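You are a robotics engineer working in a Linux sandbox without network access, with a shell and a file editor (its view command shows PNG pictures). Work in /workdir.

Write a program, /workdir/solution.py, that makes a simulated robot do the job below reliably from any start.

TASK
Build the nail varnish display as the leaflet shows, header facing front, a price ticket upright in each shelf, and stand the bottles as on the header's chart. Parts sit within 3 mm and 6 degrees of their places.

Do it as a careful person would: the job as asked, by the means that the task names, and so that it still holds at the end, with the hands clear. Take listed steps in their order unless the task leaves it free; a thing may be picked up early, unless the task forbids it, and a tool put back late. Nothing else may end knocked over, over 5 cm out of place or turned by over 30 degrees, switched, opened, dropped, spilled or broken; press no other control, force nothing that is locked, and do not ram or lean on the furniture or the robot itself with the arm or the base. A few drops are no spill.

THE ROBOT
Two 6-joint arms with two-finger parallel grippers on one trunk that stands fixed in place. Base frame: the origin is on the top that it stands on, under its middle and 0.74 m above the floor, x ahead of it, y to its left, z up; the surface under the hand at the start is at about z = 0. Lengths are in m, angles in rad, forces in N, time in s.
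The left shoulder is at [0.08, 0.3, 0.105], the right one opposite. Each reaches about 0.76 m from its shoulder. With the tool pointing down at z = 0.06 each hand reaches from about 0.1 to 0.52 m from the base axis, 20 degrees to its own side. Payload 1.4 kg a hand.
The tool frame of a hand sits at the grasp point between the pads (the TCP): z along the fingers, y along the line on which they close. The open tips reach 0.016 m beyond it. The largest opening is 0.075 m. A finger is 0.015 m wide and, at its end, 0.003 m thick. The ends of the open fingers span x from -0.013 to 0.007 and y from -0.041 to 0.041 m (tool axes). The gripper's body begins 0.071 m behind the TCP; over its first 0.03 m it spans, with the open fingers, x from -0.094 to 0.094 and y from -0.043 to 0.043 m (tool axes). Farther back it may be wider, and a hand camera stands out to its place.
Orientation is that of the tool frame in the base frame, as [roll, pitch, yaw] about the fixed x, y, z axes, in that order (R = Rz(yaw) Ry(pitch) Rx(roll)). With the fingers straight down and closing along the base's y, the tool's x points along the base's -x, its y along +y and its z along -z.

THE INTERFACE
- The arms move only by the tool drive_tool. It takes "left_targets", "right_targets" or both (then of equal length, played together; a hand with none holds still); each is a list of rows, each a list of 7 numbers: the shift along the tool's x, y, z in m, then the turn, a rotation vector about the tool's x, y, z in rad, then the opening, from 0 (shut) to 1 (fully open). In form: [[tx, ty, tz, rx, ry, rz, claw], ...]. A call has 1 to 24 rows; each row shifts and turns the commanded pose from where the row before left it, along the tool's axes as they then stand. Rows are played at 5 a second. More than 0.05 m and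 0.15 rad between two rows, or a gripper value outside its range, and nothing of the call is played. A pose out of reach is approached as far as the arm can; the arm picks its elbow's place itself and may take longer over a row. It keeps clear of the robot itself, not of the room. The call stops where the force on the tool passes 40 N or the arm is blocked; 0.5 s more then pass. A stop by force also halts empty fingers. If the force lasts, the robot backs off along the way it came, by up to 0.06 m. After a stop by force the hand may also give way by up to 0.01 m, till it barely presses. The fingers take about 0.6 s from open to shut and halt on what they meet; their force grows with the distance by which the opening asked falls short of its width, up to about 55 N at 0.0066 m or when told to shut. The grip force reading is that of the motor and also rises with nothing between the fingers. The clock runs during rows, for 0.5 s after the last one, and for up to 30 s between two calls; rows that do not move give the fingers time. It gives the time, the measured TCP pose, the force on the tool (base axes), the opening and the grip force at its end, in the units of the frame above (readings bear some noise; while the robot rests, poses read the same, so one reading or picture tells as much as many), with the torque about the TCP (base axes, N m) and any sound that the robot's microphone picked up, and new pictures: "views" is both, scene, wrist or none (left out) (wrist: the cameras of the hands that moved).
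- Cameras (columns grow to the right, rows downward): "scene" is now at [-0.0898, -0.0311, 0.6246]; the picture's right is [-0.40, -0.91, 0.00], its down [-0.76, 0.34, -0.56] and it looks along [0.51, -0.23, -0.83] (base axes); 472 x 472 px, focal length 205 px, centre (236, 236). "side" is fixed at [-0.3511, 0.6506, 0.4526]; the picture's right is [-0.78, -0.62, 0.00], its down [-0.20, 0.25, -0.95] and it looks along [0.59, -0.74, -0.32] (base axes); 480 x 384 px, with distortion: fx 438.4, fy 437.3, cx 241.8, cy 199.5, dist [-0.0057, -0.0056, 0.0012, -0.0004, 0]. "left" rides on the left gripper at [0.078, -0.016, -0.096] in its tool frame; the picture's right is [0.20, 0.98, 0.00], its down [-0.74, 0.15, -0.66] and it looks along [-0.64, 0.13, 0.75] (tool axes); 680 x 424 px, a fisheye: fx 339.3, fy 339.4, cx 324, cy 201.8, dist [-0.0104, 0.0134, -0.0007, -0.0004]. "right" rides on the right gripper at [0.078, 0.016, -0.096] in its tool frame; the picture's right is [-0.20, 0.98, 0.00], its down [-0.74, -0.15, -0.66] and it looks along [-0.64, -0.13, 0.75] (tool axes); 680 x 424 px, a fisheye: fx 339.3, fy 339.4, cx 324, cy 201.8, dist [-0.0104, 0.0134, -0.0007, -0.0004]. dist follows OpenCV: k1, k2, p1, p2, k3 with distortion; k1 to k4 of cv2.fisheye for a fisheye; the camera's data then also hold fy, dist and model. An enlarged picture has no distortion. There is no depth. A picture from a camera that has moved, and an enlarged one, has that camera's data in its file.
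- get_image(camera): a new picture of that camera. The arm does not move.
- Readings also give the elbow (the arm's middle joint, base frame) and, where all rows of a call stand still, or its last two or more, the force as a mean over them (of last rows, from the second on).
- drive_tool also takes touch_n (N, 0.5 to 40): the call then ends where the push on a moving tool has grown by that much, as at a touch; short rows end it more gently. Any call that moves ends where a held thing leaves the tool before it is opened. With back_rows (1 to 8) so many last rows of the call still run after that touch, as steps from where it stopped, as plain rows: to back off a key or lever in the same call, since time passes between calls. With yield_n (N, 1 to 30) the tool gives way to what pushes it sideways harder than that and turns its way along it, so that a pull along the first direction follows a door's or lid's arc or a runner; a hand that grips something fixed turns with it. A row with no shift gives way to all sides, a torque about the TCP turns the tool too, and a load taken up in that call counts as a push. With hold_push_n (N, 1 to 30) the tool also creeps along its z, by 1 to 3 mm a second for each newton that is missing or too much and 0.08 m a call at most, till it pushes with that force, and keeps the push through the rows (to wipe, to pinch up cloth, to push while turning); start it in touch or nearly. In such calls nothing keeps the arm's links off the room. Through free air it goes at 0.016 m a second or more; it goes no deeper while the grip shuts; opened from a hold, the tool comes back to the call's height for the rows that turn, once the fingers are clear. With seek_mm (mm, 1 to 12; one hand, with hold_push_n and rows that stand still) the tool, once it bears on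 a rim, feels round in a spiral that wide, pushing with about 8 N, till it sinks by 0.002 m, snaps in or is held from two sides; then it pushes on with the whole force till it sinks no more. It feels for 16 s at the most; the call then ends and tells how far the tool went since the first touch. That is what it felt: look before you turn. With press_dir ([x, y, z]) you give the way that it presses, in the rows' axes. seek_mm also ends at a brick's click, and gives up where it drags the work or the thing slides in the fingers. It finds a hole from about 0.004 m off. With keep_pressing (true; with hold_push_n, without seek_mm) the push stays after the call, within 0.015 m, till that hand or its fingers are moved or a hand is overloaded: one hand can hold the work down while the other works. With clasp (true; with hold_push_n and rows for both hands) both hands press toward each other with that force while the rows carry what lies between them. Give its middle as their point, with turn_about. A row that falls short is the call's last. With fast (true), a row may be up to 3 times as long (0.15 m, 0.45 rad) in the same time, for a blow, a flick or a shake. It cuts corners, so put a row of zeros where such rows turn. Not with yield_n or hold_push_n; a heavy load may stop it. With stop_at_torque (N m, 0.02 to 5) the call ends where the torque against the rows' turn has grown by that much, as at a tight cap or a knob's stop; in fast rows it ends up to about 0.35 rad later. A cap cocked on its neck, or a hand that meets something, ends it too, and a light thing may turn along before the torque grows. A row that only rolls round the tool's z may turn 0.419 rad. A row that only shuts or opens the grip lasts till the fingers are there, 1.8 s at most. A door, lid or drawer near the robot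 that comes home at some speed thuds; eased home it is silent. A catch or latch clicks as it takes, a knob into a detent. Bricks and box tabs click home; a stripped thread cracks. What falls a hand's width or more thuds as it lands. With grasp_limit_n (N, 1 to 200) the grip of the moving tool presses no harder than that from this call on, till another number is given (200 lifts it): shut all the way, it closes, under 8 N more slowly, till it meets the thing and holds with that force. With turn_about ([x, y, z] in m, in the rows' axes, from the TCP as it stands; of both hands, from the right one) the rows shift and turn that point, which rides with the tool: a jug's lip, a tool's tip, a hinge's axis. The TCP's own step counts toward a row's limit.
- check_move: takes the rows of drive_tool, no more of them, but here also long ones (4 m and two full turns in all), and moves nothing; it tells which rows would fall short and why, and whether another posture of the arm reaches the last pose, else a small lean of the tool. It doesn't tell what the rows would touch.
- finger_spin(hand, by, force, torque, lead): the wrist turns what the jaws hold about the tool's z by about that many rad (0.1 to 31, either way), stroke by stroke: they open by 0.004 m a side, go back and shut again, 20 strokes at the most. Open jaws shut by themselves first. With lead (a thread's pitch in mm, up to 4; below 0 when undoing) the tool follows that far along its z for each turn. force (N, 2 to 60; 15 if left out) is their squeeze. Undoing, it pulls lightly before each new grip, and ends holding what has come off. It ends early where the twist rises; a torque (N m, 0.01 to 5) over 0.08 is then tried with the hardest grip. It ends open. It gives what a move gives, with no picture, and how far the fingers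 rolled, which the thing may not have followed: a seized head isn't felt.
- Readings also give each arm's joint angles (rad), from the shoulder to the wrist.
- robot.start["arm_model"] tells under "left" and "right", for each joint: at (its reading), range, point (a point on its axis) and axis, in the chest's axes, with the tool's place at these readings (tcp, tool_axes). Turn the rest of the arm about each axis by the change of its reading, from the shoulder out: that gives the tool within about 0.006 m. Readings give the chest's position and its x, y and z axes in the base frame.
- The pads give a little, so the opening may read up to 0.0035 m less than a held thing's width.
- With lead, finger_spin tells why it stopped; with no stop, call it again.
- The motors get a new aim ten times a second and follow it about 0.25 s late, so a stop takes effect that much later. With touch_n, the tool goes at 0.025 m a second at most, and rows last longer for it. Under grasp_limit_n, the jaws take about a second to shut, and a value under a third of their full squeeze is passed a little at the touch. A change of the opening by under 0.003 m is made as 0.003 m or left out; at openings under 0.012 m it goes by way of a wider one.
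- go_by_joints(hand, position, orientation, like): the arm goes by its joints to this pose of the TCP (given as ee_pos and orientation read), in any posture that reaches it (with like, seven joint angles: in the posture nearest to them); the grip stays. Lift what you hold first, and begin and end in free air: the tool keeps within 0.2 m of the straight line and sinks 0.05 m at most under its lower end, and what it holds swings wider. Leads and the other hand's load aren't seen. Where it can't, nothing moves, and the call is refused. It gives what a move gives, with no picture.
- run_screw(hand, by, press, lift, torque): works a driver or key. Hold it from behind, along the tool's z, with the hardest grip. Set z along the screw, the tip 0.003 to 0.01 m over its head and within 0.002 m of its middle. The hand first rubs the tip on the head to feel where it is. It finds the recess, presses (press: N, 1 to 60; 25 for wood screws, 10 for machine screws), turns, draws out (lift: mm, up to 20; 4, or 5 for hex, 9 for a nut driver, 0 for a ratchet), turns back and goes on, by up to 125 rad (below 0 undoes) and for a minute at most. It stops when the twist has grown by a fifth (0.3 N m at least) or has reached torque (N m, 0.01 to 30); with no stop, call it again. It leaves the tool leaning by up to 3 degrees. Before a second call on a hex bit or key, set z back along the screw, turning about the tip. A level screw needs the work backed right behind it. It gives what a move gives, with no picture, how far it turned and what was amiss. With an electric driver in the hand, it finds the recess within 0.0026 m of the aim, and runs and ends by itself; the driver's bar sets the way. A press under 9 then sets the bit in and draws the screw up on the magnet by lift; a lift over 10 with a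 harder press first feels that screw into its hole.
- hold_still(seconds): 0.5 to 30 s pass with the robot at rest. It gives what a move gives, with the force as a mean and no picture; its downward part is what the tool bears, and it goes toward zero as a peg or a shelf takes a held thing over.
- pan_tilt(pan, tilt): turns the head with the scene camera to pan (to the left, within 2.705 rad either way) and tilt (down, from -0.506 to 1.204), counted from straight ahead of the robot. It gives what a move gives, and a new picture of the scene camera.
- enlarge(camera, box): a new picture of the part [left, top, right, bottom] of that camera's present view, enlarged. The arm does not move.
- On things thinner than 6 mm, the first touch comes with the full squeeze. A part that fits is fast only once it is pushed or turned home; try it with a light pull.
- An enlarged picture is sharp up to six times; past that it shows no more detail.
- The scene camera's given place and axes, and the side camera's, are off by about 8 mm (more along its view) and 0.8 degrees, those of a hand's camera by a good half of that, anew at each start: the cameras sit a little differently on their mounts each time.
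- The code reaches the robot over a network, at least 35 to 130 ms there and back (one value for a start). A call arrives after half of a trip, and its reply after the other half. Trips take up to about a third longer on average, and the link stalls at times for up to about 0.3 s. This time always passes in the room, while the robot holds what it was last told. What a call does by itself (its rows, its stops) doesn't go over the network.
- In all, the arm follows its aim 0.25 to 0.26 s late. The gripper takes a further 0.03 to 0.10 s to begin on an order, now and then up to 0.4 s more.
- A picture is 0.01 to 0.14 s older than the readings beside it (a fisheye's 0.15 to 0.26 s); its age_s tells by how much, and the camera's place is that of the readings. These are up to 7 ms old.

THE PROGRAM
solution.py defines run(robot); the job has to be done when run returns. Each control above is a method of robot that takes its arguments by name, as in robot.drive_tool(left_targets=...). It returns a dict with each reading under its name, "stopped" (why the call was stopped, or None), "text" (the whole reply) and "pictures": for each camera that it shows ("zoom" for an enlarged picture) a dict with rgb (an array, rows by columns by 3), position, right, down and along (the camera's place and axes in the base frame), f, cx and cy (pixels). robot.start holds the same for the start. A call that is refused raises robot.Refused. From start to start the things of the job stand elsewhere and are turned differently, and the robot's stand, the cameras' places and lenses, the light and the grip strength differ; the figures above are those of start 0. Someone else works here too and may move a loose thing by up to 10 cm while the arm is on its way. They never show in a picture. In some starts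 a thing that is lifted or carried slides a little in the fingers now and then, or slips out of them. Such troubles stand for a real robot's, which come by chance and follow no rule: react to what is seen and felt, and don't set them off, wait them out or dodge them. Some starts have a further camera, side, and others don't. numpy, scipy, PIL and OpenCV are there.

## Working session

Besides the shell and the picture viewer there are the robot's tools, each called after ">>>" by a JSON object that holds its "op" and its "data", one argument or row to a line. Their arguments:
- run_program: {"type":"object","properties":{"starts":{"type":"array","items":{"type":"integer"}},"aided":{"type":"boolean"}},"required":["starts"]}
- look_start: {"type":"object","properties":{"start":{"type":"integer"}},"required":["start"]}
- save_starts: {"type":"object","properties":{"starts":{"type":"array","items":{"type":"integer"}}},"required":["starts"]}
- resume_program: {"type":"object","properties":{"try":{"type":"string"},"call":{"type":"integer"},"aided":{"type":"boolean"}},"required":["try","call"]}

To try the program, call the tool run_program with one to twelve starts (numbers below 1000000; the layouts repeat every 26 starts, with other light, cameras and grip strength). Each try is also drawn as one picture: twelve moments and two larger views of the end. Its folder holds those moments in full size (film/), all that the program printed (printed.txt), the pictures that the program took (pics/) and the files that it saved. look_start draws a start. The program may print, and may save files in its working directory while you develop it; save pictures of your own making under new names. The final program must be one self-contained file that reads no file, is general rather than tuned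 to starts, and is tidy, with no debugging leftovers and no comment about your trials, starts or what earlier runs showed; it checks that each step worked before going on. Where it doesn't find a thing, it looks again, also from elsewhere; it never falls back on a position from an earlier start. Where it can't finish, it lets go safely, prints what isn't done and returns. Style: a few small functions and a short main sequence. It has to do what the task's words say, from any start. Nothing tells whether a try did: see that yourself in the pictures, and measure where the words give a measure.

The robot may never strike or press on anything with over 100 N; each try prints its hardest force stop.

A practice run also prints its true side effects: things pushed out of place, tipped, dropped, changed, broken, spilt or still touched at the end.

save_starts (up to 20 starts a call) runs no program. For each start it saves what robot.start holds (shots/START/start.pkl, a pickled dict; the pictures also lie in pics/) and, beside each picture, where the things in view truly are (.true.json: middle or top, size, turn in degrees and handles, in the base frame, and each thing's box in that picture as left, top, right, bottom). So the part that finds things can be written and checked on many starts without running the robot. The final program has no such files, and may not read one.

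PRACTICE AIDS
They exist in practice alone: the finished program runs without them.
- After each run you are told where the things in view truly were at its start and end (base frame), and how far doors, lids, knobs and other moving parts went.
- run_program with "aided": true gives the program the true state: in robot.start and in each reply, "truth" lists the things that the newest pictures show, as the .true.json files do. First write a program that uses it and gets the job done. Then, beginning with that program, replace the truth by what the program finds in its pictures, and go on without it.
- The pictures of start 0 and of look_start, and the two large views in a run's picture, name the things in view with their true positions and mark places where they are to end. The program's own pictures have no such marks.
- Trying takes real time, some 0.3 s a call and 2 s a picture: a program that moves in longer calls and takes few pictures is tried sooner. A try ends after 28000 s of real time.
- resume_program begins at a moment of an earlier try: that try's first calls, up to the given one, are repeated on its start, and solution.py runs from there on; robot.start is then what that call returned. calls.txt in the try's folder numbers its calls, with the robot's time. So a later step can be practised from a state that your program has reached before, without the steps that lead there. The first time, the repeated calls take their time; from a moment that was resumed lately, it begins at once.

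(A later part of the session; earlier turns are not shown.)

```bash
cd /workdir; cat src/4_arm.py; cat dev.py
```

```text
# ---------------------------------------------------------------- the arms

UPPER_ARM, FOREARM, WRIST, ELBOW_KINK = .264, .2522, .074, .2403
WRIST_TO_TCP = np.array([.044, 0, .1663])
JOINT_RANGE = np.array([(-2.5, 2.5), (-1.536, 2.059), (ELBOW_KINK + .1, 3.054), (-1.536, 1.536), (-1.536, 1.536), (-2.059, 2.059)])
PARKED = np.array([0, -27, 70, 15, 0, 0]) * DEG
FRICTION = np.array([.25, -.7, .9, -.65, .7, .55]) * DEG  # dead band of each joint, signed to shake against each other
SWING = np.outer([1.4, 1.4, 1.4, 1, .6, .2, -.1, -.4, -.4, -.4], np.eye(6)[0]) * DEG  # takes up the first joint's wide play
STIFFNESS = np.array([8, 8, 8, 2, 1, 1])  # of the joints, relative to each other
WIDEST, LENS, MOST_ROWS = 75 * MM, np.array([.078, 0, -.096]), 24


def link_poses(joints):
    """Upper arm, forearm, wrist and tool, from a point on the turning axis at shoulder height."""
    q = np.moveaxis(np.asarray(joints), -1, 0)[..., None]
    upper = frame(turn=Z * q[0]) @ frame(X * .02, Y * q[1])
    fore = upper @ frame(Z * UPPER_ARM, Y * (q[2] - ELBOW_KINK))
    wrist = fore @ frame(Z * FOREARM, Y * (q[3] + ELBOW_KINK))
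    return upper, fore, wrist, wrist @ frame(Z * WRIST, -X * q[4]) @ frame(turn=Z * q[5]) @ frame(WRIST_TO_TCP)


def joints_for(tool):
    """The inverse of link_poses; a pose out of reach gives a straight elbow."""
    axes = tool[..., :3, :3]
    x, y, z = np.moveaxis(tool[..., :3, 3] - axes @ WRIST_TO_TCP, -1, 0)
    swing = np.arctan2(y, x)
    cos, sin = np.cos(swing)[..., None], np.sin(swing)[..., None]
    out, side, up = cos * axes[..., 0, :] + sin * axes[..., 1, :], cos * axes[..., 1, :] - sin * axes[..., 0, :], axes[..., 2, :]
    pitch = np.arctan2(out[..., 2], up[..., 2]) % (2 * np.pi)
    across = np.cos(pitch)[..., None] * out - np.sin(pitch)[..., None] * up
    r, h = np.hypot(x, y) - .02 - WRIST * np.sin(pitch), z - WRIST * np.cos(pitch)
    bend = np.arccos(np.clip((r * r + h * h - UPPER_ARM ** 2 - FOREARM ** 2) / (2 * UPPER_ARM * FOREARM), -1, 1))
    shoulder = np.arctan2(r, h) - np.arctan2(FOREARM * np.sin(bend), UPPER_ARM + FOREARM * np.cos(bend))
    return np.stack([swing, shoulder, bend + ELBOW_KINK, pitch - shoulder - bend - ELBOW_KINK,
                     np.arcsin(np.clip(side[..., 2], -1, 1)), np.arctan2(-across[..., 1], across[..., 0])], -1)


def row_of_balls(a, b, radius):
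    count = int(np.linalg.norm(np.subtract(b, a)) / max(1.4 * radius, 4)) + 2
    return np.c_[np.linspace(a, b, count), np.full(count, radius)] * MM


def hand_balls(side):
    """The gripper's body, its motor and the camera on its stalk."""
    body = [row_of_balls((x, -29, -76), (x, 29, -76), 15) for x in (-82, -60, -44, -26, -7)]
    return np.vstack(body + [row_of_balls((-44, 0, -110), (-44, 0, -175), 31), row_of_balls((-85, -8, -102), (-85, 8, -102), 16),
                             row_of_balls((-15, 0, -125), (70, side * 15, -114), 8), np.array([89, side * 18, -110, 19]) * MM])


FINGER_ROWS = ((14.5, -4, 1.5), (9, -9, 2), (2, -16, 2.5), (-6, -23, 3.2), (-15, -31, 4.8), (-26, -40, 7), (-38, -52, 10),
               (-52, -75, 13), (-61, -9, 17))
FINGER_BALLS = np.vstack([row_of_balls((7 - r, way * r, z), (back, way * r, z), r) for z, back, r in FINGER_ROWS for way in (-1, 1)])
ARM_BALLS = (row_of_balls((0, 0, -60), (0, 0, 0), 50), row_of_balls((0, 0, 50), (0, 0, 264), 40),
             row_of_balls((-45, 0, 30), (0, 0, 252), 42), row_of_balls((-55, 0, 74), (55, 0, 74), 33))
STAND_BALLS, INNER_BALLS = len(ARM_BALLS[0]) + 1, sum(map(len, ARM_BALLS))
MAST = boxes_of([(-45, 45, -45, 45, 0, 30), (-200, 25, -35, 35, 0, 700)])
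# The robot keeps these balls on its hand away from its mast, its stands' plates and its upper arm.
GUARD_BALLS = np.array([(-22, 0, -18, 51), (-40, 0, -78, 70), (90, 0, -110, 22)]) * MM
GUARDED = np.vstack([MAST, boxes_of([(-103, 103, y - 115, y + 115, 0, 56) for y in (-300, 300)])])
GUARDED_ARM = np.vstack([row_of_balls((-20, 0, -10), (-20, 0, 0), 75), row_of_balls((0, 0, 50), (0, 0, 264), 44)])


def pose_of(reply, hand):
    return frame(reply[hand + '_ee_pos'], Rotation.from_euler('xyz', reply[hand + '_orientation']).as_rotvec())


class Arm:
    """One arm. Its joints and tool pose are the true ones, as far as the calibration knows them.

    The errors are six numbers each for its stand, its camera's mount, its joints, and the joints' passing play.
    The bias is the shift and turn that make up for how the tool trails its aim.
    """

    def __init__(self, robot, name, errors):
        self.robot, self.name, self.errors, self.hand = robot, name, errors, hand_balls(1 if name == 'right' else -1)
        points = np.array(robot.start['arm_model'][name]['point'])
        self.shoulder = frame(np.r_[points[0, :2], points[1, 2]] + robot.start['chest position'])
        self.opening, self.load, self.hold, self.bias, self.calibrated = WIDEST, None, None, np.zeros(6), False
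        self.read(robot.start)
        self.aim, self.adrift, self.pinch = self.reading, False, None

    def read(self, reply):
        self.reading = pose_of(reply, self.name)
        self.gap, self.force = reply[self.name + '_finger_gap'], np.array(reply[self.name + '_force'])
        if self.load:
            self.load.pose = self.tool @ self.hold

    @property
    def stand(self):
        return self.shoulder @ twist(self.errors[:6])

    @property
    def misreading(self):
        return self.errors[12:18] + self.errors[18:]

    @property
    def joints(self):
        return joints_for(inv(self.shoulder) @ self.reading) + self.misreading

    @property
    def aimed(self):
        return joints_for(nudged(inv(self.shoulder) @ self.aim, -self.bias)) + self.misreading

    @property
    def tool(self):
        return self.tool_at(self.joints)

    def tool_at(self, joints):
        return self.stand @ link_poses(joints)[3]

    def solve(self, tools):
        return joints_for(inv(self.stand) @ tools)

    def solve_leaning(self, tools, pivots, most):
        """Joints for the tool poses; where the wrist needs it, the hand is tipped outward about the pivots, by no more than most."""
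        axes = unit(np.cross(pivots - self.stand[:3, 3], Z))
        joints = np.array([self.solve(frame(pivots, axes * lean) @ frame(-pivots) @ tools) for lean in np.linspace(0, most, 5)])
        return np.take_along_axis(joints, np.minimum(self.leeway(joints), 4 * DEG).argmax(0)[None, ..., None], 0)[0]

    def leeway(self, joints):
        """How far, in rad, the joints are from their stops, from a straight elbow and from a wrist over the shoulder."""
        read = joints - self.misreading
        slopes = np.sin(np.cumsum(read[..., 1:4], -1) - [0, ELBOW_KINK, 0])
        straight = np.maximum(np.minimum(joints, read)[..., 2] - ELBOW_KINK, 0) ** 2 / 2 - DEG
        room = np.minimum(read - JOINT_RANGE[:, 0], JOINT_RANGE[:, 1] - read).min(-1)
        return np.minimum(np.minimum(room, straight), 4 * slopes @ [UPPER_ARM, FOREARM, WRIST])

    def guard_room(self, joints):
        """How far the hand is from where the robot would stop it for coming too near to itself."""
        upper, *_, tool = link_poses(joints - self.misreading)
        centres = apply(self.shoulder @ nudged(tool, self.bias), GUARD_BALLS[:, :3])
        other = np.diag([1, -1, 1, 1]) @ self.shoulder @ link_poses(PARKED)[0]
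        to_arms = [(np.linalg.norm(apply(inv(link), centres)[..., None, :] - GUARDED_ARM[:, :3], axis=-1) - GUARDED_ARM[:, 3]).min(-1)
                   for link in (self.shoulder @ upper, other)]
        return (np.min([*to_arms, box_distance(centres, GUARDED)], 0) - GUARD_BALLS[:, 3]).min(-1)

    def balls(self, joints, gap, laden=False):
        """Centres and radii of balls that cover the stand, the arm, the hand, the load if asked, and the fingers."""
        links = [self.stand @ pose for pose in link_poses(joints)]
        tool = links[-1]
        parts = [*zip([np.broadcast_to(self.stand, tool.shape)] + links, ARM_BALLS + (self.hand,)), (tool, FINGER_BALLS)]
        if laden and self.load:
            parts.insert(-1, (tool @ self.hold, SHAPES[self.load.kind].balls))
        centres = [apply(pose, balls[:, :3]) for pose, balls in parts]
        centres[-1] += np.sign(FINGER_BALLS[:, 1:2]) * (np.asarray(gap)[..., None] / 2 * tool[..., :3, 1])[..., None, :]
        return np.concatenate(centres, -2), np.concatenate([balls[:, 3] for _, balls in parts])

    def true_camera(self, given):
        """The true pose of a hand camera's picture, from the pose that came with it."""
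        lens = frame(apply(inv(self.reading), given[:3, 3]))
        return self.tool @ lens @ twist(self.errors[6:12]) @ inv(lens) @ inv(self.reading) @ given

    def rows_to(self, aims):
        """The rows toward these poses, with long steps divided, and the pose after each of them."""
        steps = [self.aim]
        for aim in aims:
            step = offset(steps[-1], aim)
            for left in range(int(max(np.linalg.norm(step[:3]) / .048, np.linalg.norm(step[3:]) / .145)) + 1, 0, -1):
                steps.append(steps[-1] @ twist(offset(steps[-1], aim) / left))
        opening = float(np.clip(self.opening / WIDEST, 0, 1))
        return [[*map(float, offset(a, b)), opening] for a, b in zip(steps, steps[1:])], steps[1:]

    def play(self, path, **options):
        """Sends a row for each set of joints, with the shortest call first. A few rows that would fall short are left out."""
        asked = joints_for(nudged(link_poses(np.array(path) - self.misreading)[3], self.bias))
        aims, left_out = list(self.shoulder @ link_poses(np.clip(asked, *JOINT_RANGE.T))[3]), 0
        while aims:
            rows, aims = self.rows_to(aims)
            count = (len(rows) - 1) % MOST_ROWS + 1
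            targets = {self.name + '_targets': rows[:count]}
            short = re.search(r'fall short: rows? (\d+)', self.robot.check_move(**targets)['text'])
            if short:
                left_out += 1
                if left_out > 12 or int(short[1]) == len(aims):
                    raise Trouble(f'the {self.name} arm cannot go there')
                del aims[int(short[1]) - 1]
                continue
            reply = self.robot.drive_tool(**targets, **options)
            self.read(reply)
            self.aim, aims = self.reading if reply['stopped'] else aims[count - 1], aims[count:]
            if reply['stopped']:
                raise Trouble(f'{self.name} arm: {reply["stopped"]}')
            self.adrift |= 'out of reach' in reply['text']
            if self.adrift and self.guard_room(self.joints) > 3 * MM:
                self.take_aim(reply)

    def take_aim(self, reply):
        """After a row has fallen short, the commanded pose is unknown; this sets it to where the tool is."""
        with suppress(self.robot.Refused):
            self.read(self.robot.go_by_joints(hand=self.name, position=list(reply[self.name + '_ee_pos']),
                                              orientation=list(reply[self.name + '_orientation'])))
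            self.aim, self.adrift = pose_of(reply, self.name), False

    def glide(self, path, shake=1.):
        """Follows a path. A shake on every joint takes the friction out of them; it fades at the end and rests between calls."""
        sizes = np.broadcast_to(shake, len(path))
        sizes = np.r_[sizes[0] / 2, sizes[1:], sizes[-1] * np.array([.85, .7, .55, .4] if sizes[-1] else []), 0, 0]
        sizes[::-MOST_ROWS] = 0
        path = np.array([*path] + [path[-1]] * (len(sizes) - len(path)))
        shaken = path + (2.7 * sizes * (-1) ** np.arange(len(path)))[:, None] * FRICTION
        self.play(np.where(self.guard_room(shaken)[:, None] > 0, shaken, path))

    def line(self, step, *poses, swing=0):
        """Joints along the straight ways from where the tool is through these poses; at the first, the arm may swing in from a side."""
        legs = []
        for start, end in zip((self.tool, *poses), poses):
            move = offset(start, end)
            count = int(np.hypot(np.linalg.norm(move[:3]), .2 * np.linalg.norm(move[3:])) / step) + 1
            legs.append(self.solve(start @ twist(np.linspace(0, 1, count + 1)[1:, None] * move)))
        return np.vstack(legs[:1] + [legs[0][-1] + swing * SWING] * abs(swing) + legs[1:])

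    def give(self):
        """How the joints yield to a push on the load from below, for each metre that the load is raised by it."""
        heights = (self.tool_at(self.joints + 1e-4 * np.eye(7, 6)) @ self.hold)[:, 2, 3]
        slopes = (heights[:6] - heights[6]) / 1e-4
        return slopes / STIFFNESS / (slopes ** 2 / STIFFNESS).sum()

    def settle(self, goal, tolerance, swing=0):
        """Glides to a tool pose nearby, in free air, and learns the bias that brings the tool exactly there."""
        for gain in (.8, .5, .35):
            self.glide(self.line(4.5 * MM, *[goal] * 4, swing=swing))
            miss, limits = offset(self.tool, goal), np.repeat([12 * MM, 2 * DEG], 3)
            size = np.linalg.norm(miss[:3]) + .05 * np.linalg.norm(miss[3:])
            miss = (miss.reshape(2, 3) @ self.tool[:3, :3].T).ravel()
            self.bias = np.clip(self.bias + gain * min(1, size / (2 * MM)) * miss, -limits, limits)
            if size < tolerance:
                break

    def holds(self, width):
        return self.gap > max(width / 4, width - 5 * MM)

    def grip(self, opening, force=200):
        self.opening = opening
        self.play([self.aimed] * (3 if force > 55 else 7), grasp_limit_n=force)

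"""dev hooks: log.txt, overlays in looks/, checkpoints"""
from dbg import *
import re
SEEN=set();T0=time.time();S=dict(calls=0,t=0,n=0,truth=None)
def log(*a): print('%4.0f %4.0f c%d'%(time.time()-T0,S['t'],S['calls']),*a,file=open('log.txt','a'))
class Rob:
    def __init__(s,r): s.r=r;s.start=r.start;s.Refused=r.Refused
    def __getattr__(s,n):
        def f(**k):
            S['calls']+=1;d=getattr(s.r,n)(**k);S['t']=d.get('time_s',S['t'])
            if d.get('truth'): S['truth']=d['truth']
            if d.get('stopped'): log('STOPPED',d['stopped'])
            for l in d['text'].splitlines():
                key=re.sub(r'[-0-9.]+','',l)[:25]
                if 'sound' in l.lower() or 'heard' in l.lower() or 'short' in l.lower() or key not in SEEN and S['n']>2 and not l.startswith(('left','right','time','chest','head')): log('TEXT',l[:200])
                SEEN.add(key)
            S['last']=d
            if S['t']>S.setdefault('t0',S['t'])+2300: raise RuntimeError('dev time cap')
            return d
        return f
def overlay(w,view,fits,name):
    im=bgr(view)
    for t,f in fits.items():
        if f.seen>0:
            draw(view,t.kind,f.pose,im,w.boxes(t),(0,255,0) if f.quality>GOOD_FIT else (0,0,255))
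    os.makedirs('looks',exist_ok=True);cv2.imwrite('looks/'+name+'.jpg',im)
_look=World.look
def look(w,arm,*a,**k):
    before=list(w.things);pre=dict(things=[(t.kind,t.pose,t.seat) for t in w.things],hold=arm.hold,tool=arm.tool)
    view,fits=_look(w,arm,*a,**k);S['n']+=1;name='%03d'%S['n']
    overlay(w,view,fits,name)
    pickle.dump(dict(rgb=cv2.imencode('.png',S['last']['pictures']['zoom']['rgb'])[1],pose=view.pose,focal=view.focal,centre=view.centre,balls=view.balls,pre=pre,fits=[(t.kind,f.pose,f.quality,t.seat,t is arm.load) for t,f in fits.items()],boxes=[w.boxes(t) for t in fits],truth=S['truth'],tool=arm.tool),open('looks/'+name+'.pkl','wb'))
    log('look',name,arm.name,' '.join('%s%s:%.2f/%.2f'%(t.kind[:2],'*' if t is arm.load else '' if t.seat is None else t.seat,f.quality,f.seen) for t,f in fits.items() if f.seen>.05 and (len(fits)<6 or f.quality<GOOD_FIT and f.seen>.3 or t.kind=='base')),'LOST '+' '.join(t.kind for t in before if t not in w.things) if len(w.things)<len(before) else '')
    return view,fits
World.look=look
_glance=World.glance
def glance(w,arm,things):
    pre=arm.hold;pre_things=[(t.kind,t.pose,t.seat) for t in w.things];pose0=[None];_sv=World.scene_view
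    view,fits=_glance(w,arm,things);S['n']+=1;name='%03dg'%S['n']
    given=w.scene_error@camera_pose(S['last']['pictures']['zoom'])
    f2=dict(fits);f2[w.base]=copy.copy(fits[w.base]);f2[w.base].pose=view.pose@inv(given)@fits[w.base].pose
    overlay(w,view,f2,name)
    pickle.dump(dict(rgb=cv2.imencode('.png',S['last']['pictures']['zoom']['rgb'])[1],pose=view.pose,focal=view.focal,centre=view.centre,balls=view.balls,pre=dict(things=pre_things,hold=pre,tool=arm.tool),fits=[(t.kind,f.pose,f.quality,t.seat,t is arm.load) for t,f in f2.items()],boxes=[w.boxes(t) for t in fits],truth=S['truth'],tool=arm.tool),open('looks/'+name+'.pkl','wb'))
    log('glance',name,' '.join('%s%s:%.2f/%.2f'%(t.kind[:2],'*' if t is arm.load else '' if t.seat is None else t.seat,f.quality,f.seen) for t,f in fits.items()),'base',fmt(offset(w.base.pose,fits[w.base].pose)),'| load',fmt(offset(pre,arm.hold)),'|',' '.join('%.1f'%(apply(inv(w.seat('side',t.seat))@f.pose,[0,.07,.1])[0]/MM) for t,f in fits.items() if t.kind=='side'))
    return view,fits
World.glance=glance
_survey=World.survey
def survey(w):
    _survey(w);v=w.room.view;im=bgr(v)
    for t in w.things: draw(v,t.kind,t.pose,im,w.boxes(t))
    S['n']+=1;os.makedirs('looks',exist_ok=True);cv2.imwrite('looks/%03ds.jpg'%S['n'],im);log('survey missing',w.missing())
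World.survey=survey
def compare(w,truth):
    out=[]
    for t in truth:
        k=kind_of(t['name']);P=true_pose(t);c=w.of(k)
        if c:
            b=min(c,key=lambda x:distance(x.pose,P));d=(b.pose[:3,3]-P[:3,3])/MM;out.append('%s(%.0f,%.0f)'%(k[:2],d[0],d[1]))
    log('err',' '.join(out))
core.print=lambda *a: log('PRINT',*a)
def hook(name,after=None,before=None,owner=core):
    f=getattr(owner,name)
    def g(*a,**k):
        t=time.time()
        if before: before(*a,**k)
        try: r=f(*a,**k)
        except Trouble as e:
            if not getattr(e,'said',0): e.said=1;log('TROUBLE in',name,e)
            raise
        if time.time()-t>15 and name in('route','next_move','choose_site'): log(name,'took %.0f'%(time.time()-t))
        if after: after(r,*a,**k)
        return r
    setattr(owner,name,g)
    if owner is core: globals()[name]=g
for n in ('route','grab','pick','drag','sight','refresh','carry'): hook(n)
def say_move(m,w,*a): log('MOVE',m.thing.kind,m.seat,m.arm.name,'%.1f'%m.cost,pp(m.start),'->',pp(m.target),'pad(%.0f %.0f %.0f) w%.0f tilt %.0f'%(*(m.grasp@[0,0,.008,1])[:3]/MM,m.width/MM,np.arccos(-m.grasp[2,2])/DEG*np.sign(m.grasp[2,0]*-1)))
hook('next_move');hook('unblocked',say_move)
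hook('lower',lambda r,*d: log('  lower %.1f'%(r/MM),'calls',S['calls']-S['c0']),lambda *a: S.update(c0=S['calls']))
hook('place',lambda r,w,m: log('  placed',fmt(offset((w.seat(m.thing.kind,m.seat) if m.seat is not None else m.target@m.last_turn),m.thing.pose))),lambda w,m: log('  gap %.1f hold'%(m.arm.gap/MM),fmt(offset(np.eye(4),m.grasp@m.arm.hold))))
hook('choose_site',lambda r,w: log('SITE',pp(r)))
hook('take_stock',lambda r,w: (compare(w,S['truth0']),log('scene error',fmt(offset(np.eye(4),w.scene_error)))))
hook('settle',lambda r,a,goal,*x: log('  settle',S['calls']-S['c1'],fmt(offset(goal,a.tool)),'bias',fmt(a.bias)) if distance(goal,a.tool)>3.5*MM else 0,lambda *a: S.update(c1=S['calls']),Arm)
class Enough(BaseException): pass
def checkpoint(w,count=1):
    save_world(w,'w%d.pkl'%S['calls']);log('CHECKPOINT');S['steps']=S.get('steps',999)-count
    if S['steps']<0: raise Enough
_play=Arm.play
def play(a,path,**k):
    try: _play(a,path,**k)
    finally:
        f=lambda x: ' '.join('%.2f'%v for v in x)
        print(S['calls'],a.name,len(path),'|',f(path[-1]/DEG),'|',f((a.joints-path[-1])/DEG),'|',f(a.bias/np.repeat([MM,DEG],3)),'|',f(a.force),'| %.1f %d'%(a.gap/MM,a.load is not None),file=open('joints.txt','a'))
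Arm.play=play
hook('persist',None,lambda w,step,*d: checkpoint(w,step is core.fill_seat) if step is not core.fill_seat or not w.seated(*d) else 0)
def begin(robot):
    r=Rob(robot);S['truth0']=robot.start.get('truth',[])
    if 'arm_model' in robot.start and robot.start['time_s']<.1: return World(r),True
    for l in open('/workdir/resume.txt').read().splitlines():
        name,steps=l.split();w=pickle.load(open('/workdir/'+name,'rb'))
        if all(np.linalg.norm(a.reading[:3,3]-robot.start[a.name+'_ee_pos'])<.02 for a in w.arms): break
    else: raise RuntimeError('no checkpoint matches')
    S['steps']=int(steps);S['calls']=int(name.split('/w')[-1][:-4]);log('RESUME',name);w=load_world('/workdir/'+name,r)
    for a in w.arms: a.read(robot.start)
    return w,False
def dev_run(robot):
    import traceback
    w,fresh=begin(robot);S['w']=w
    if not fresh: core.get_ready=lambda w: setattr(w,'site',w.base.pose if any(t.seat is not None for t in w.things) else None)
    try: exec(compile(SRC,'run','exec'),vars(core),dict(world=w,robot=w.robot))
    except Exception: log('CRASH',traceback.format_exc()[-1500:])
    except Enough: return
    S['steps']=999;checkpoint(w)
import inspect as _i,textwrap
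SRC=textwrap.dedent(''.join(l for l in _i.getsourcelines(core.run)[0][1:] if 'World(' not in l))
def probe(arm,goal,landing,aside,way):
    log('   peck goal %.0f'%(goal/MM),fmt(landing),'aside',np.round(aside[:2]/MM,1),'way',way)
core.probe=probe
```

```bash
cd /workdir; cat src/3_vision.py; sed -n 1,145p src/2_parts.py
```

```text
# ---------------------------------------------------------------- vision

TINTS = {'pink': (300, 368, .1, .75), 'purple': (240, 312, .2, 1), 'yellow': (42, 70, .5, 1), 'white': (0, 360, 0, .3),
         'any': (0, 360, 0, 1)}


def balanced(image):
    """Takes the camera's colour cast out, going by the whitest pixels. Overexposed ones stay as they are."""
    pixels = image[::6, ::6].reshape(-1, 3)
    pixels = pixels[pixels.max(1) < 253]
    white = np.median(pixels[pixels.min(1) >= np.percentile(pixels.min(1), 97)], 0) + 1
    cast = np.clip(white / white.mean(), .87, 1.13)
    return image / (1 + (cast - 1) * np.clip((255 - image.max(2, keepdims=True)) / 30, 0, 1))


class View:
    """A pinhole picture with its camera's pose, and the balls of the robot that may hide things in it."""

    def __init__(self, image, pose, lens, balls):
        self.image = balanced(cv2.GaussianBlur(image.astype(np.float32), (0, 0), .7))
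        self.pose, self.focal, self.centre, self.balls = pose, lens[0, 0], lens[:2, 2], balls
        self.size, self.maps = np.array(image.shape[1::-1]), {}

    @property
    def eye(self):
        return self.pose[:3, 3]

    def pixels(self, points):
        local = (points - self.eye) @ self.pose[:3, :3]
        return self.focal * local[..., :2] / np.maximum(local[..., 2:], 1e-4) + self.centre

    def shows(self, points):
        pixels = self.pixels(points)
        return ((pixels > 3) & (pixels < self.size - 4)).all(-1)

    def sees(self, points, boxes):
        seen = self.shows(points)
        seen[seen] = ~behind_boxes(self.eye, points[seen], boxes, .7 * MM) & ~behind_balls(self.eye, points[seen], self.balls, 1.5 * MM)
        return seen

    def colours(self, pixels):
        spots = pixels.reshape(len(pixels), -1, 2).astype(np.float32)
        found = cv2.remap(self.image, spots, None, cv2.INTER_LINEAR, borderMode=cv2.BORDER_REPLICATE)
        return found.reshape(pixels.shape[:-1] + (3,))

    def look_up(self, table, pixels, shrink=1, layer=0):
        x, y = (np.clip((pixels[..., k] + .5) / shrink, 0, table.shape[2 - k] - 1).astype(int) for k in (0, 1))
        return table[layer, y, x]

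    def tinted(self, tint, points):
        """Whether the picture has this tint at, or right beside, the points."""
        if tint not in self.maps:
            hue, saturation, value = cv2.split(cv2.cvtColor(self.image, cv2.COLOR_RGB2HSV))
            low, high, pale, deep = TINTS[tint]
            mask = ((hue - low) % 360 <= high - low) & (saturation >= pale) & (saturation <= deep) & (value > 25)
            self.maps[tint] = np.pad(ndimage.maximum_filter(mask, 5)[1:-1, 1:-1], 1)[None]
        return self.look_up(self.maps[tint], self.pixels(points))

    def edginess(self, shrink):
        """For eight directions, how strong an edge runs that way at each pixel of the shrunken picture."""
        if shrink not in self.maps:
            small = cv2.resize(self.image, None, fx=1 / shrink, fy=1 / shrink, interpolation=cv2.INTER_AREA)
            dx, dy = cv2.Sobel(small, -1, 1, 0) / 8, cv2.Sobel(small, -1, 0, 1) / 8
            xx, xy, yy = (dx * dx).sum(-1), (dx * dy).sum(-1), (dy * dy).sum(-1)
            strength, layers = np.sqrt(xx + yy), []
            for sin, cos in ((np.sin(a), np.cos(a)) for a in np.arange(8) * np.pi / 8):
                share = (xx * sin ** 2 - 2 * xy * sin * cos + yy * cos ** 2) / (xx + yy + 1e-6)
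                layers.append(np.pad(cv2.GaussianBlur(share ** 3 * strength / (strength + 8), (0, 0), 1)[1:-1, 1:-1], 1))
            self.maps[shrink] = np.array(layers, np.float32)
        return self.maps[shrink]


def facing(view, kind, poses):
    """Bottles are turned about their axis to face the camera; other parts stay as they are."""
    if kind != 'bottle':
        return poses
    eye = inv(poses) @ np.r_[view.eye, 1]
    return poses @ frame(turn=Z * np.arctan2(eye[..., :1], -eye[..., 1:2]))


def seen_edges(view, shape, pose, boxes):
    """Points and directions, in the part's axes, of the edges in view, and their share of those that face the camera."""
    points, along, face, other_face, rounding = np.split(shape.edges, [3, 6, 9, 12], 1)
    eye = apply(inv(pose), view.eye)
    sight = unit(eye - points)
    a, b = (face * sight).sum(1), (other_face * sight).sum(1)
    outward = unit(np.cross(along, sight))
    outward *= np.sign((outward * (face + other_face)).sum(1))[:, None]
    points = points + rounding * (np.where((a * b < 0)[:, None], outward, unit(face + other_face)) - face - other_face)
    turned_to = (np.maximum(a, b) > .05) & ((a == b) | ~behind_boxes(eye, points, shape.boxes, -.4 * MM))
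    seen = np.flatnonzero(turned_to)[view.sees(apply(pose, points[turned_to]), boxes)]
    return points[seen], along[seen], len(seen) / max(1, turned_to.sum())


def edge_scores(view, points, along, poses, step, faces=None):
    """How well edges lie on the picture's edges at each pose, with a tolerance of about half a step."""
    depth = max((poses[:, :3, 3].mean(0) - view.eye) @ view.pose[:3, 2], distance(poses, view.pose).mean() / 2)
    shrink = int(np.clip(round(.6 * step * view.focal / depth), 1, 8))
    scores = []
    for some in np.array_split(poses, len(poses) // 2000 + 1):
        pixels = view.pixels(apply(some, points))
        run = view.pixels(apply(some, points + along * MM)) - pixels
        layer = np.round(np.arctan2(run[..., 1], run[..., 0]) * 8 / np.pi).astype(int) % 8
        found = view.look_up(view.edginess(shrink), pixels, shrink, layer)
        if faces is not None:
            sight = (inv(some) @ np.r_[view.eye, 1])[:, None, :3] - points
            found = found * (np.maximum((sight * faces[:, :3]).sum(-1), (sight * faces[:, 3:]).sum(-1)) > 0)
        scores.append(found.mean(1))
    return np.concatenate(scores)


def edge_offsets(view, pixels, normals, reach):
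    """Places and weights of the picture's edges along each normal."""
    steps = np.arange(-reach - 2, reach + 3)
    sideways = np.array([-1.5, 0, 1.5])[:, None] * (normals[:, ::-1] * [-1, 1])[:, None, None]
    patch = view.colours(pixels[:, None, None] + steps[:, None, None] * normals[:, None, None] + sideways)
    slope = np.linalg.norm((patch[:, 2:] - patch[:, :-2]).mean(2), axis=-1) / 2
    askew = np.linalg.norm(patch[:, 2:-2, 2] - patch[:, 2:-2, 0], axis=-1) / 3
    a, b, c = slope[:, :-2], slope[:, 1:-1], slope[:, 2:]
    peak = (b > a) & (b >= c) & (b > 1)
    weights = peak * b / (b + 2.5) * b ** 2 / (b ** 2 + 6 * askew ** 2 + 1e-6)
    return steps[2:-2] + peak * .5 * (a - c) / np.minimum(a - 2 * b + c, -1e-6), weights


class Fit:
    """A part's pose pulled from a start onto the picture's edges, and toward a guess that has the given covariance.

    It tells how well the edges match, what share of them is seen, and whether the part would be in plain view.
    Its merit also counts how many edges it accounts for.
    """

    def __init__(self, view, kind, start, guess, covariance, boxes):
        self.pose, self.quality, self.merit, self.seen, self.plain, shape = start, 0, 0, 0, False, SHAPES[kind]
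        points, along, share = seen_edges(view, shape, start, boxes)
        if len(points) < 12:
            return
        prior, rows = 4 * np.linalg.inv(covariance), np.arange(len(points))
        for width in (3, 2, 1.5, 1, 1):
            world = apply(self.pose, points)
            pixels = view.pixels(world)
            normals = unit(view.pixels(apply(self.pose, points + along * 1e-4)) - pixels)[:, ::-1] * [1, -1]
            places, weights = edge_offsets(view, pixels, normals, int(2.5 * width) + 2)
            local = (world - view.eye) @ view.pose[:3, :3]
            pull = view.focal / local[:, 2:] * np.c_[normals, -(normals * local[:, :2]).sum(1) / local[:, 2]]
            pull = pull @ view.pose[:3, :3].T @ self.pose[:3, :3]
            jacobian, drift, step = np.c_[pull, np.cross(points, pull)], offset(guess, self.pose), np.zeros(6)
            for _ in range(4):
                match = weights * np.exp(-.5 * ((places - (jacobian @ step)[:, None]) / width) ** 2)
                best = match.argmax(1)
                weighted = jacobian.T * match[rows, best] / width ** 2
                step = np.linalg.solve(weighted @ jacobian + prior, weighted @ places[rows, best] - prior @ drift)
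            self.pose = self.pose @ twist(step)
        spots, broad = apply(self.pose, shape.tinted), breadth(view.eye, kind, start) > .3
        tinted = view.tinted(shape.tint, spots[view.sees(spots, boxes)])
        self.quality = match[rows, best].mean() / shape.crisp * min(1, (tinted.sum() + 2) / ((.85 if broad else .5) * len(tinted) + 2))
        self.seen, self.merit = share, self.quality * len(points) ** .4
        self.plain = share > .5 and broad and local[:, 2].mean() / view.focal < 1.15 * MM
        self.covariance = 4 * np.linalg.inv(weighted @ jacobian + prior)


def best_apart(poses, scores, count, apart):
    """The best poses, none of which lies like a better one."""
    marks = np.c_[poses[:, :3, 3], poses[:, :3, 0] * 40 * MM]
    scores, chosen = scores.copy(), []
    while len(chosen) < count and scores.max() > 0:
        chosen.append(scores.argmax())
        scores[np.linalg.norm(marks - marks[chosen[-1]], axis=1) < apart] = 0
    return poses[chosen]


def track(view, kind, guess, covariance, boxes):
    """The best fit among poses that are drawn ever more closely round the guess."""
    turned_back = inv(facing(view, kind, guess)) @ guess
    guess, covariance = guess @ inv(turned_back), restated(covariance, turned_back)
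    points, along, _ = seen_edges(view, SHAPES[kind], guess, boxes)
    starts = [guess]
    if len(points) >= 12:
        thin, root = len(points) // 120 + 1, np.linalg.cholesky(covariance)
        step = np.sqrt(np.trace(covariance[:3, :3]) + np.trace(covariance[3:, 3:]) * (points ** 2).sum(1).mean()) / 4
        draws = np.zeros((30, 6))
        for scale in .4 ** np.arange(1 + max(0, np.log(step / MM) / np.log(2.5))):
            draws = np.repeat(draws, int(30 + 120 * scale * min(1, step / (8 * MM))), 0)
            draws += scale * RANDOM.normal(size=draws.shape) @ root.T
            scores = edge_scores(view, points[::thin], along[::thin], guess @ twist(draws), step * scale)
            draws = draws[np.argsort(-scores)[:30]]
        starts += list(best_apart(guess @ twist(draws), np.arange(30., 0, -1), 4, MM))
    fits = [Fit(view, kind, start, guess, covariance, boxes) for start in starts]
    drifts = [offset(guess, fit.pose) for fit in fits]
    best = fits[np.argmax([fit.quality - .004 * drift @ np.linalg.solve(covariance, drift) for fit, drift in zip(fits, drifts)])]
    best.pose = best.pose @ turned_back
    return best


def spread(shifts, turns):
    """A covariance from deviations in mm and degrees."""
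    return np.diag(np.r_[np.multiply(shifts, MM), np.multiply(turns, DEG)] ** 2)


def resting_spread(kind):
    leans = {'side': (1, 2), 'header': (2, 1), 'ticket': (3, 1)}.get(kind, (.7, .7))
    return spread((4, 4, 2), (*leans, .01 if kind == 'bottle' else 2))


def breadth(eye, kind, poses):
    """How large a part looks from the eye, as a share of its largest face: little where it is seen edge-on."""
    size = np.ptp(SHAPES[kind].edges[:, :3], axis=0)
    return abs(unit((inv(poses) @ np.r_[eye, 1])[..., :3] - Z * size[2] / 2)) @ (size.min() / size)


def detect(view, kind, boxes, places):
    """Fits, best first, of parts of one kind that rest at any of the places, turned any way."""
    shape, poses = SHAPES[kind], []
    places = places + Z * rest_height(kind)
    places = places[box_distance(places, boxes) > 8 * MM]
    for yaw in [0] if kind == 'bottle' else np.arange(0, 360, 4) * DEG:
        turned = apply(frame(turn=Z * yaw), shape.tinted)
        left = places[view.tinted(shape.tint, places + turned[0])]
        left = left[view.tinted(shape.tint, left[:, None] + turned).mean(1) > .8]
        poses.append(frame(left, Z * yaw))
    poses = np.concatenate(poses)
    for count, keep in ((25, 3000), (200, 1000)):
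        if not len(poses):
            return []
        poses = facing(view, kind, poses)
        edges = shape.edges[::len(shape.edges) // count + 1]
        scores = edge_scores(view, edges[:, :3], edges[:, 3:6], poses, 3 * MM * (2 if count < 50 else 1), edges[:, 6:12])
        scores *= breadth(view.eye, kind, poses) ** .15
        best = np.argsort(-scores)[:keep]
        poses, scores = poses[best], scores[best]
    fits = []
    for pose in best_apart(poses, scores, 6 + 3 * COUNTS[kind], 9 * MM):
        hidden_by = np.vstack([boxes, placed(shape.holder, pose)])
        fits.append(track(view, kind, pose, resting_spread(kind) / 4, hidden_by))
    return sorted(fits, key=lambda fit: -fit.quality * breadth(view.eye, kind, fit.pose) ** .15)


# ---------------------------------------------------------------- the parts

class Shape:
    """A part's drawing: edges to look for and how crisp they are, boxes that it fills, points that show its colour."""

    def __init__(self, tint, tinted, holder=(), crisp=1.):
        self.tint, self.tinted, self.holder, self.crisp = tint, np.array(tinted) * MM, boxes_of(holder), crisp
        self.edges, self.boxes, self.balls = np.zeros((0, 13)), NO_BOXES, np.zeros((0, 4))

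    def edge(self, a, b, face, other_face, rounding=0):
        a, b = np.array(a, float), np.array(b, float)
        count = max(1, int(np.linalg.norm(b - a) / 2))
        rest = np.r_[unit(b - a), face, other_face, rounding * MM]
        self.edges = np.vstack([self.edges] + [np.r_[(a + (b - a) * (k + .5) / count) * MM, rest] for k in range(count)])

    def mark(self, points, face):
            self.edge(a, b, face, face)

    def prism(self, outline, axis, low, high, rounding=0):
        """An anticlockwise outline drawn out along an axis; a third number thins that corner."""
        def corner(point, level):
            return np.insert(np.array(point[:2], float), axis, np.sign(level) * point[2] / 2 if point[2:] else level)

        def outward(a, b):
            return unit(np.insert([b[1] - a[1], a[0] - b[0]], axis, 0.))

        for before, a, b in zip(outline[-1:] + outline, outline, outline[1:] + outline[:1]):
            for level, face in ((high, np.eye(3)[axis]), (low, -np.eye(3)[axis])):
                self.edge(corner(a, level), corner(b, level), face, outward(a, b), rounding)
            if (a[0] - before[0]) * (b[1] - a[1]) > (a[1] - before[1]) * (b[0] - a[0]):
                self.edge(corner(a, low), corner(a, high), outward(before, a), outward(a, b), rounding)

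    def fill(self, *spans):
        box = boxes_of(spans)[0]
        radius = box[3:6].min()
        counts = np.ceil(2 * (box[3:6] - radius) / max(radius, 14 * MM)).astype(int) + 1
        centres = box[:3] + grid(*(np.linspace(-h, h, n) for h, n in zip(box[3:6] - radius, counts)))
        self.boxes = np.vstack([self.boxes, box])
        self.balls = np.vstack([self.balls, np.c_[centres, np.full(len(centres), radius)]])

    def block(self, x0, x1, y0, y1, z0, z1, rounding=0):
        self.fill(x0, x1, y0, y1, z0, z1)
        self.prism([(x0, y0), (x1, y0), (x1, y1), (x0, y1)], 2, z0, z1, rounding)


def rectangle(x, y, half_x, half_y, z):
    return [(x + i * half_x, y + j * half_y, z) for i, j in ((-1, -1), (1, -1), (1, 1), (-1, 1), (-1, -1))]


def arc(x, y, z, radius, start=0, end=360, pieces=24):
    return [(x + radius * np.cos(a), y + radius * np.sin(a), z) for a in np.linspace(start, end, pieces + 1) * DEG]


def base_shape():
    shape = Shape('pink', grid((-40, -20, 0, 20, 40), (-77,), (6,)))
    shape.block(-94.9, 94.9, -86.9, 86.9, 0, 6, 1.3)
    for x in (-70, 70):
        for wall, cap in ((-7.2, -83.7), (3, 79.7)):
            shape.block(x + wall, x + wall + 4.2, -79.7, 79.7, 6, 24.1, 1.3)
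            shape.block(x - 7.2, x + 7.2, cap, cap + 4, 6, 24.8, 1.3)
    shape.mark(rectangle(0, -77.05, 50, 9.05, 6.45), Z)
    return shape


def side_shape():
    shape = Shape('purple', [(0, y, z) for y, top in ((-74, 22), (-50, 31), (-28, 48), (-4, 59), (18, 76), (42, 87), (75, 108))
                             for z in np.linspace(21, top, top // 25 + 1)], (-28, 28, -64, 64, -6, 18), .83)
    outline = [(-79, 2.5), (-76.5, 0), (76.5, 0), (79, 2.5), (79, 112), (73.1, 112), (71.5, 110.4), (71.5, 92),
               (67.5, 92), (67.5, 110.4), (65.9, 112), (60, 112)]
    for back, front, tab, z in ((60, 13, 42, 80), (13, -33, -4, 52), (-33, -79, -50, 24)):
        outline += [(back, z), (tab + 7, z), (tab + 7, z + 6.2), (tab + 4.5, z + 11.2, 2), (tab - 4.5, z + 11.2, 2),
                    (tab - 7, z + 6.2), (tab - 7, z), (front, z)]
        shape.fill(-2.5, 2.5, front, back, 0, z)
        shape.fill(-2, 2, tab - 6, tab + 6, z, z + 11)
    shape.fill(-2.5, 2.5, 60, 79, 0, 92)
    for y in (60, 71.5):
        shape.fill(-2.5, 2.5, y, y + 7.5, 92, 112)
    shape.prism(outline, 0, -2.5, 2.5)
    return shape


def shelf_shape():
    shape = Shape('white', grid((-80, -58, -20, 20, 58, 80), (-8, 16), (16,)))
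    shape.block(-86, 86, -21.5, 21.5, 0, 16)
    shape.mark(rectangle(0, -15.5, 25.9, 1.7, 16), Z)
    for x in (-70, 70):
        shape.mark(rectangle(x, 6, 3.2, 7.7, 16), Z)
    for x in (-40, 0, 40):
        shape.mark(arc(x, 6, 14.8, 12.65, pieces=36), Z)
    return shape


def header_shape():
    shape = Shape('pink', [*grid((-75, -35, 5, 40, 75), [0], (40, 65)), *grid((-75, -57, -39, -21), [0], (79, 127))],
                  (-53, 53, -18, 18, -6, 20))
    outline = [(-86, 0)]
    for x in (-70, 70):
        outline += [(x - 5.8, 0), (x - 3.3, 2.5), (x - 3.3, 8), (x + 3.3, 8), (x + 3.3, 2.5), (x + 5.8, 0)]
    shape.prism(outline + [(86, 0), (86, 129.6), (80.6, 135), (-80.6, 135), (-86, 129.6)], 1, -1.5, 1.5)
    shape.fill(-86, 86, -1.5, 1.5, 0, 135)
    for outline in [rectangle(48, 102.15, 30, 26.15, 0)] + [arc(x, z, 0, 7.2, pieces=16) for x, _, z in CHART / MM]:
        shape.mark([(x, -1.6, z) for x, z, _ in outline], -Y)
    return shape


def ticket_shape():
    shape = Shape('yellow', grid((-20, 0, 20), (0,), (17, 30)), (-17, 17, -25, 25, -6, 12))
    shape.prism([(-25, 2.4), (-22.6, 0), (22.6, 0), (25, 2.4), (25, 33.5), (-25, 33.5)], 1, -1, 1)
    shape.fill(-25, 25, -1, 1, 0, 33.5)
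    return shape


def bottle_shape():
    """Drawn as it looks from its -y side; it is turned to face each camera."""
    shape = Shape('any', [(0, 0, 50)], crisp=.93)
    lines = [arc(0, 0, 65.5, 7.14, 0, 180, 12), arc(0, 0, 66, 5.87), arc(0, 0, 37.6, 7.27, 195, 345, 10),
             arc(0, 0, 2.2, 11.8, 180, 360, 14), arc(0, 0, 30.9, 12, 0, 40, 4), arc(0, 0, 30.9, 12, 140, 180, 4)]
    for way in (-1, 1):
        lines += [[(way * 7.27, 0, 39), (way * 7.14, 0, 65)], [(way * 12, 0, 3), (way * 12, 0, 30)]]
    for line in lines:
        shape.mark(line, (0, -.6, .8))
    shape.fill(-11, 11, -11, 11, 0, 37)
    shape.fill(-7, 7, -7, 7, 37, 66)
    return shape


# The chart's dots on the header, and the seats on the base in the leaflet's order: bottles from the back row on.
CHART = np.array([(x, -1.6, z) for z in (118.2, 102, 85.8) for x in (30, 48, 66)]) * MM
SHELVES = [(0, -56, 30), (0, -10, 58), (0, 36, 86)]
SEATS = {'side': [(-70, 0, 6), (70, 0, 6)], 'shelf': SHELVES, 'header': [(0, 69.5, 90)],
         'ticket': [(0, y - 15.5, z + 6) for _, y, z in SHELVES[::-1]],
         'bottle': [(x, y + 6, z + 6) for _, y, z in SHELVES[::-1] for x in (-40, 0, 40)]}
SEATS = {kind: frame(np.array(places) * MM) for kind, places in SEATS.items()}
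SHAPES = {'base': base_shape(), 'side': side_shape(), 'shelf': shelf_shape(), 'header': header_shape(),
          'ticket': ticket_shape(), 'bottle': bottle_shape()}
COUNTS = {'base': 1, **{kind: len(seats) for kind, seats in SEATS.items()}}
STEPS = [(kind, number) for kind in SEATS for number in range(COUNTS[kind])]
SWATCHES = {'header': CHART, 'bottle': grid((-2.5, 0, 2.5), (-2.5, 0, 2.5), [66]) * MM}  # where colours are read


def rest_height(kind):
    return 6 * MM if len(SHAPES[kind].holder) else 0
```

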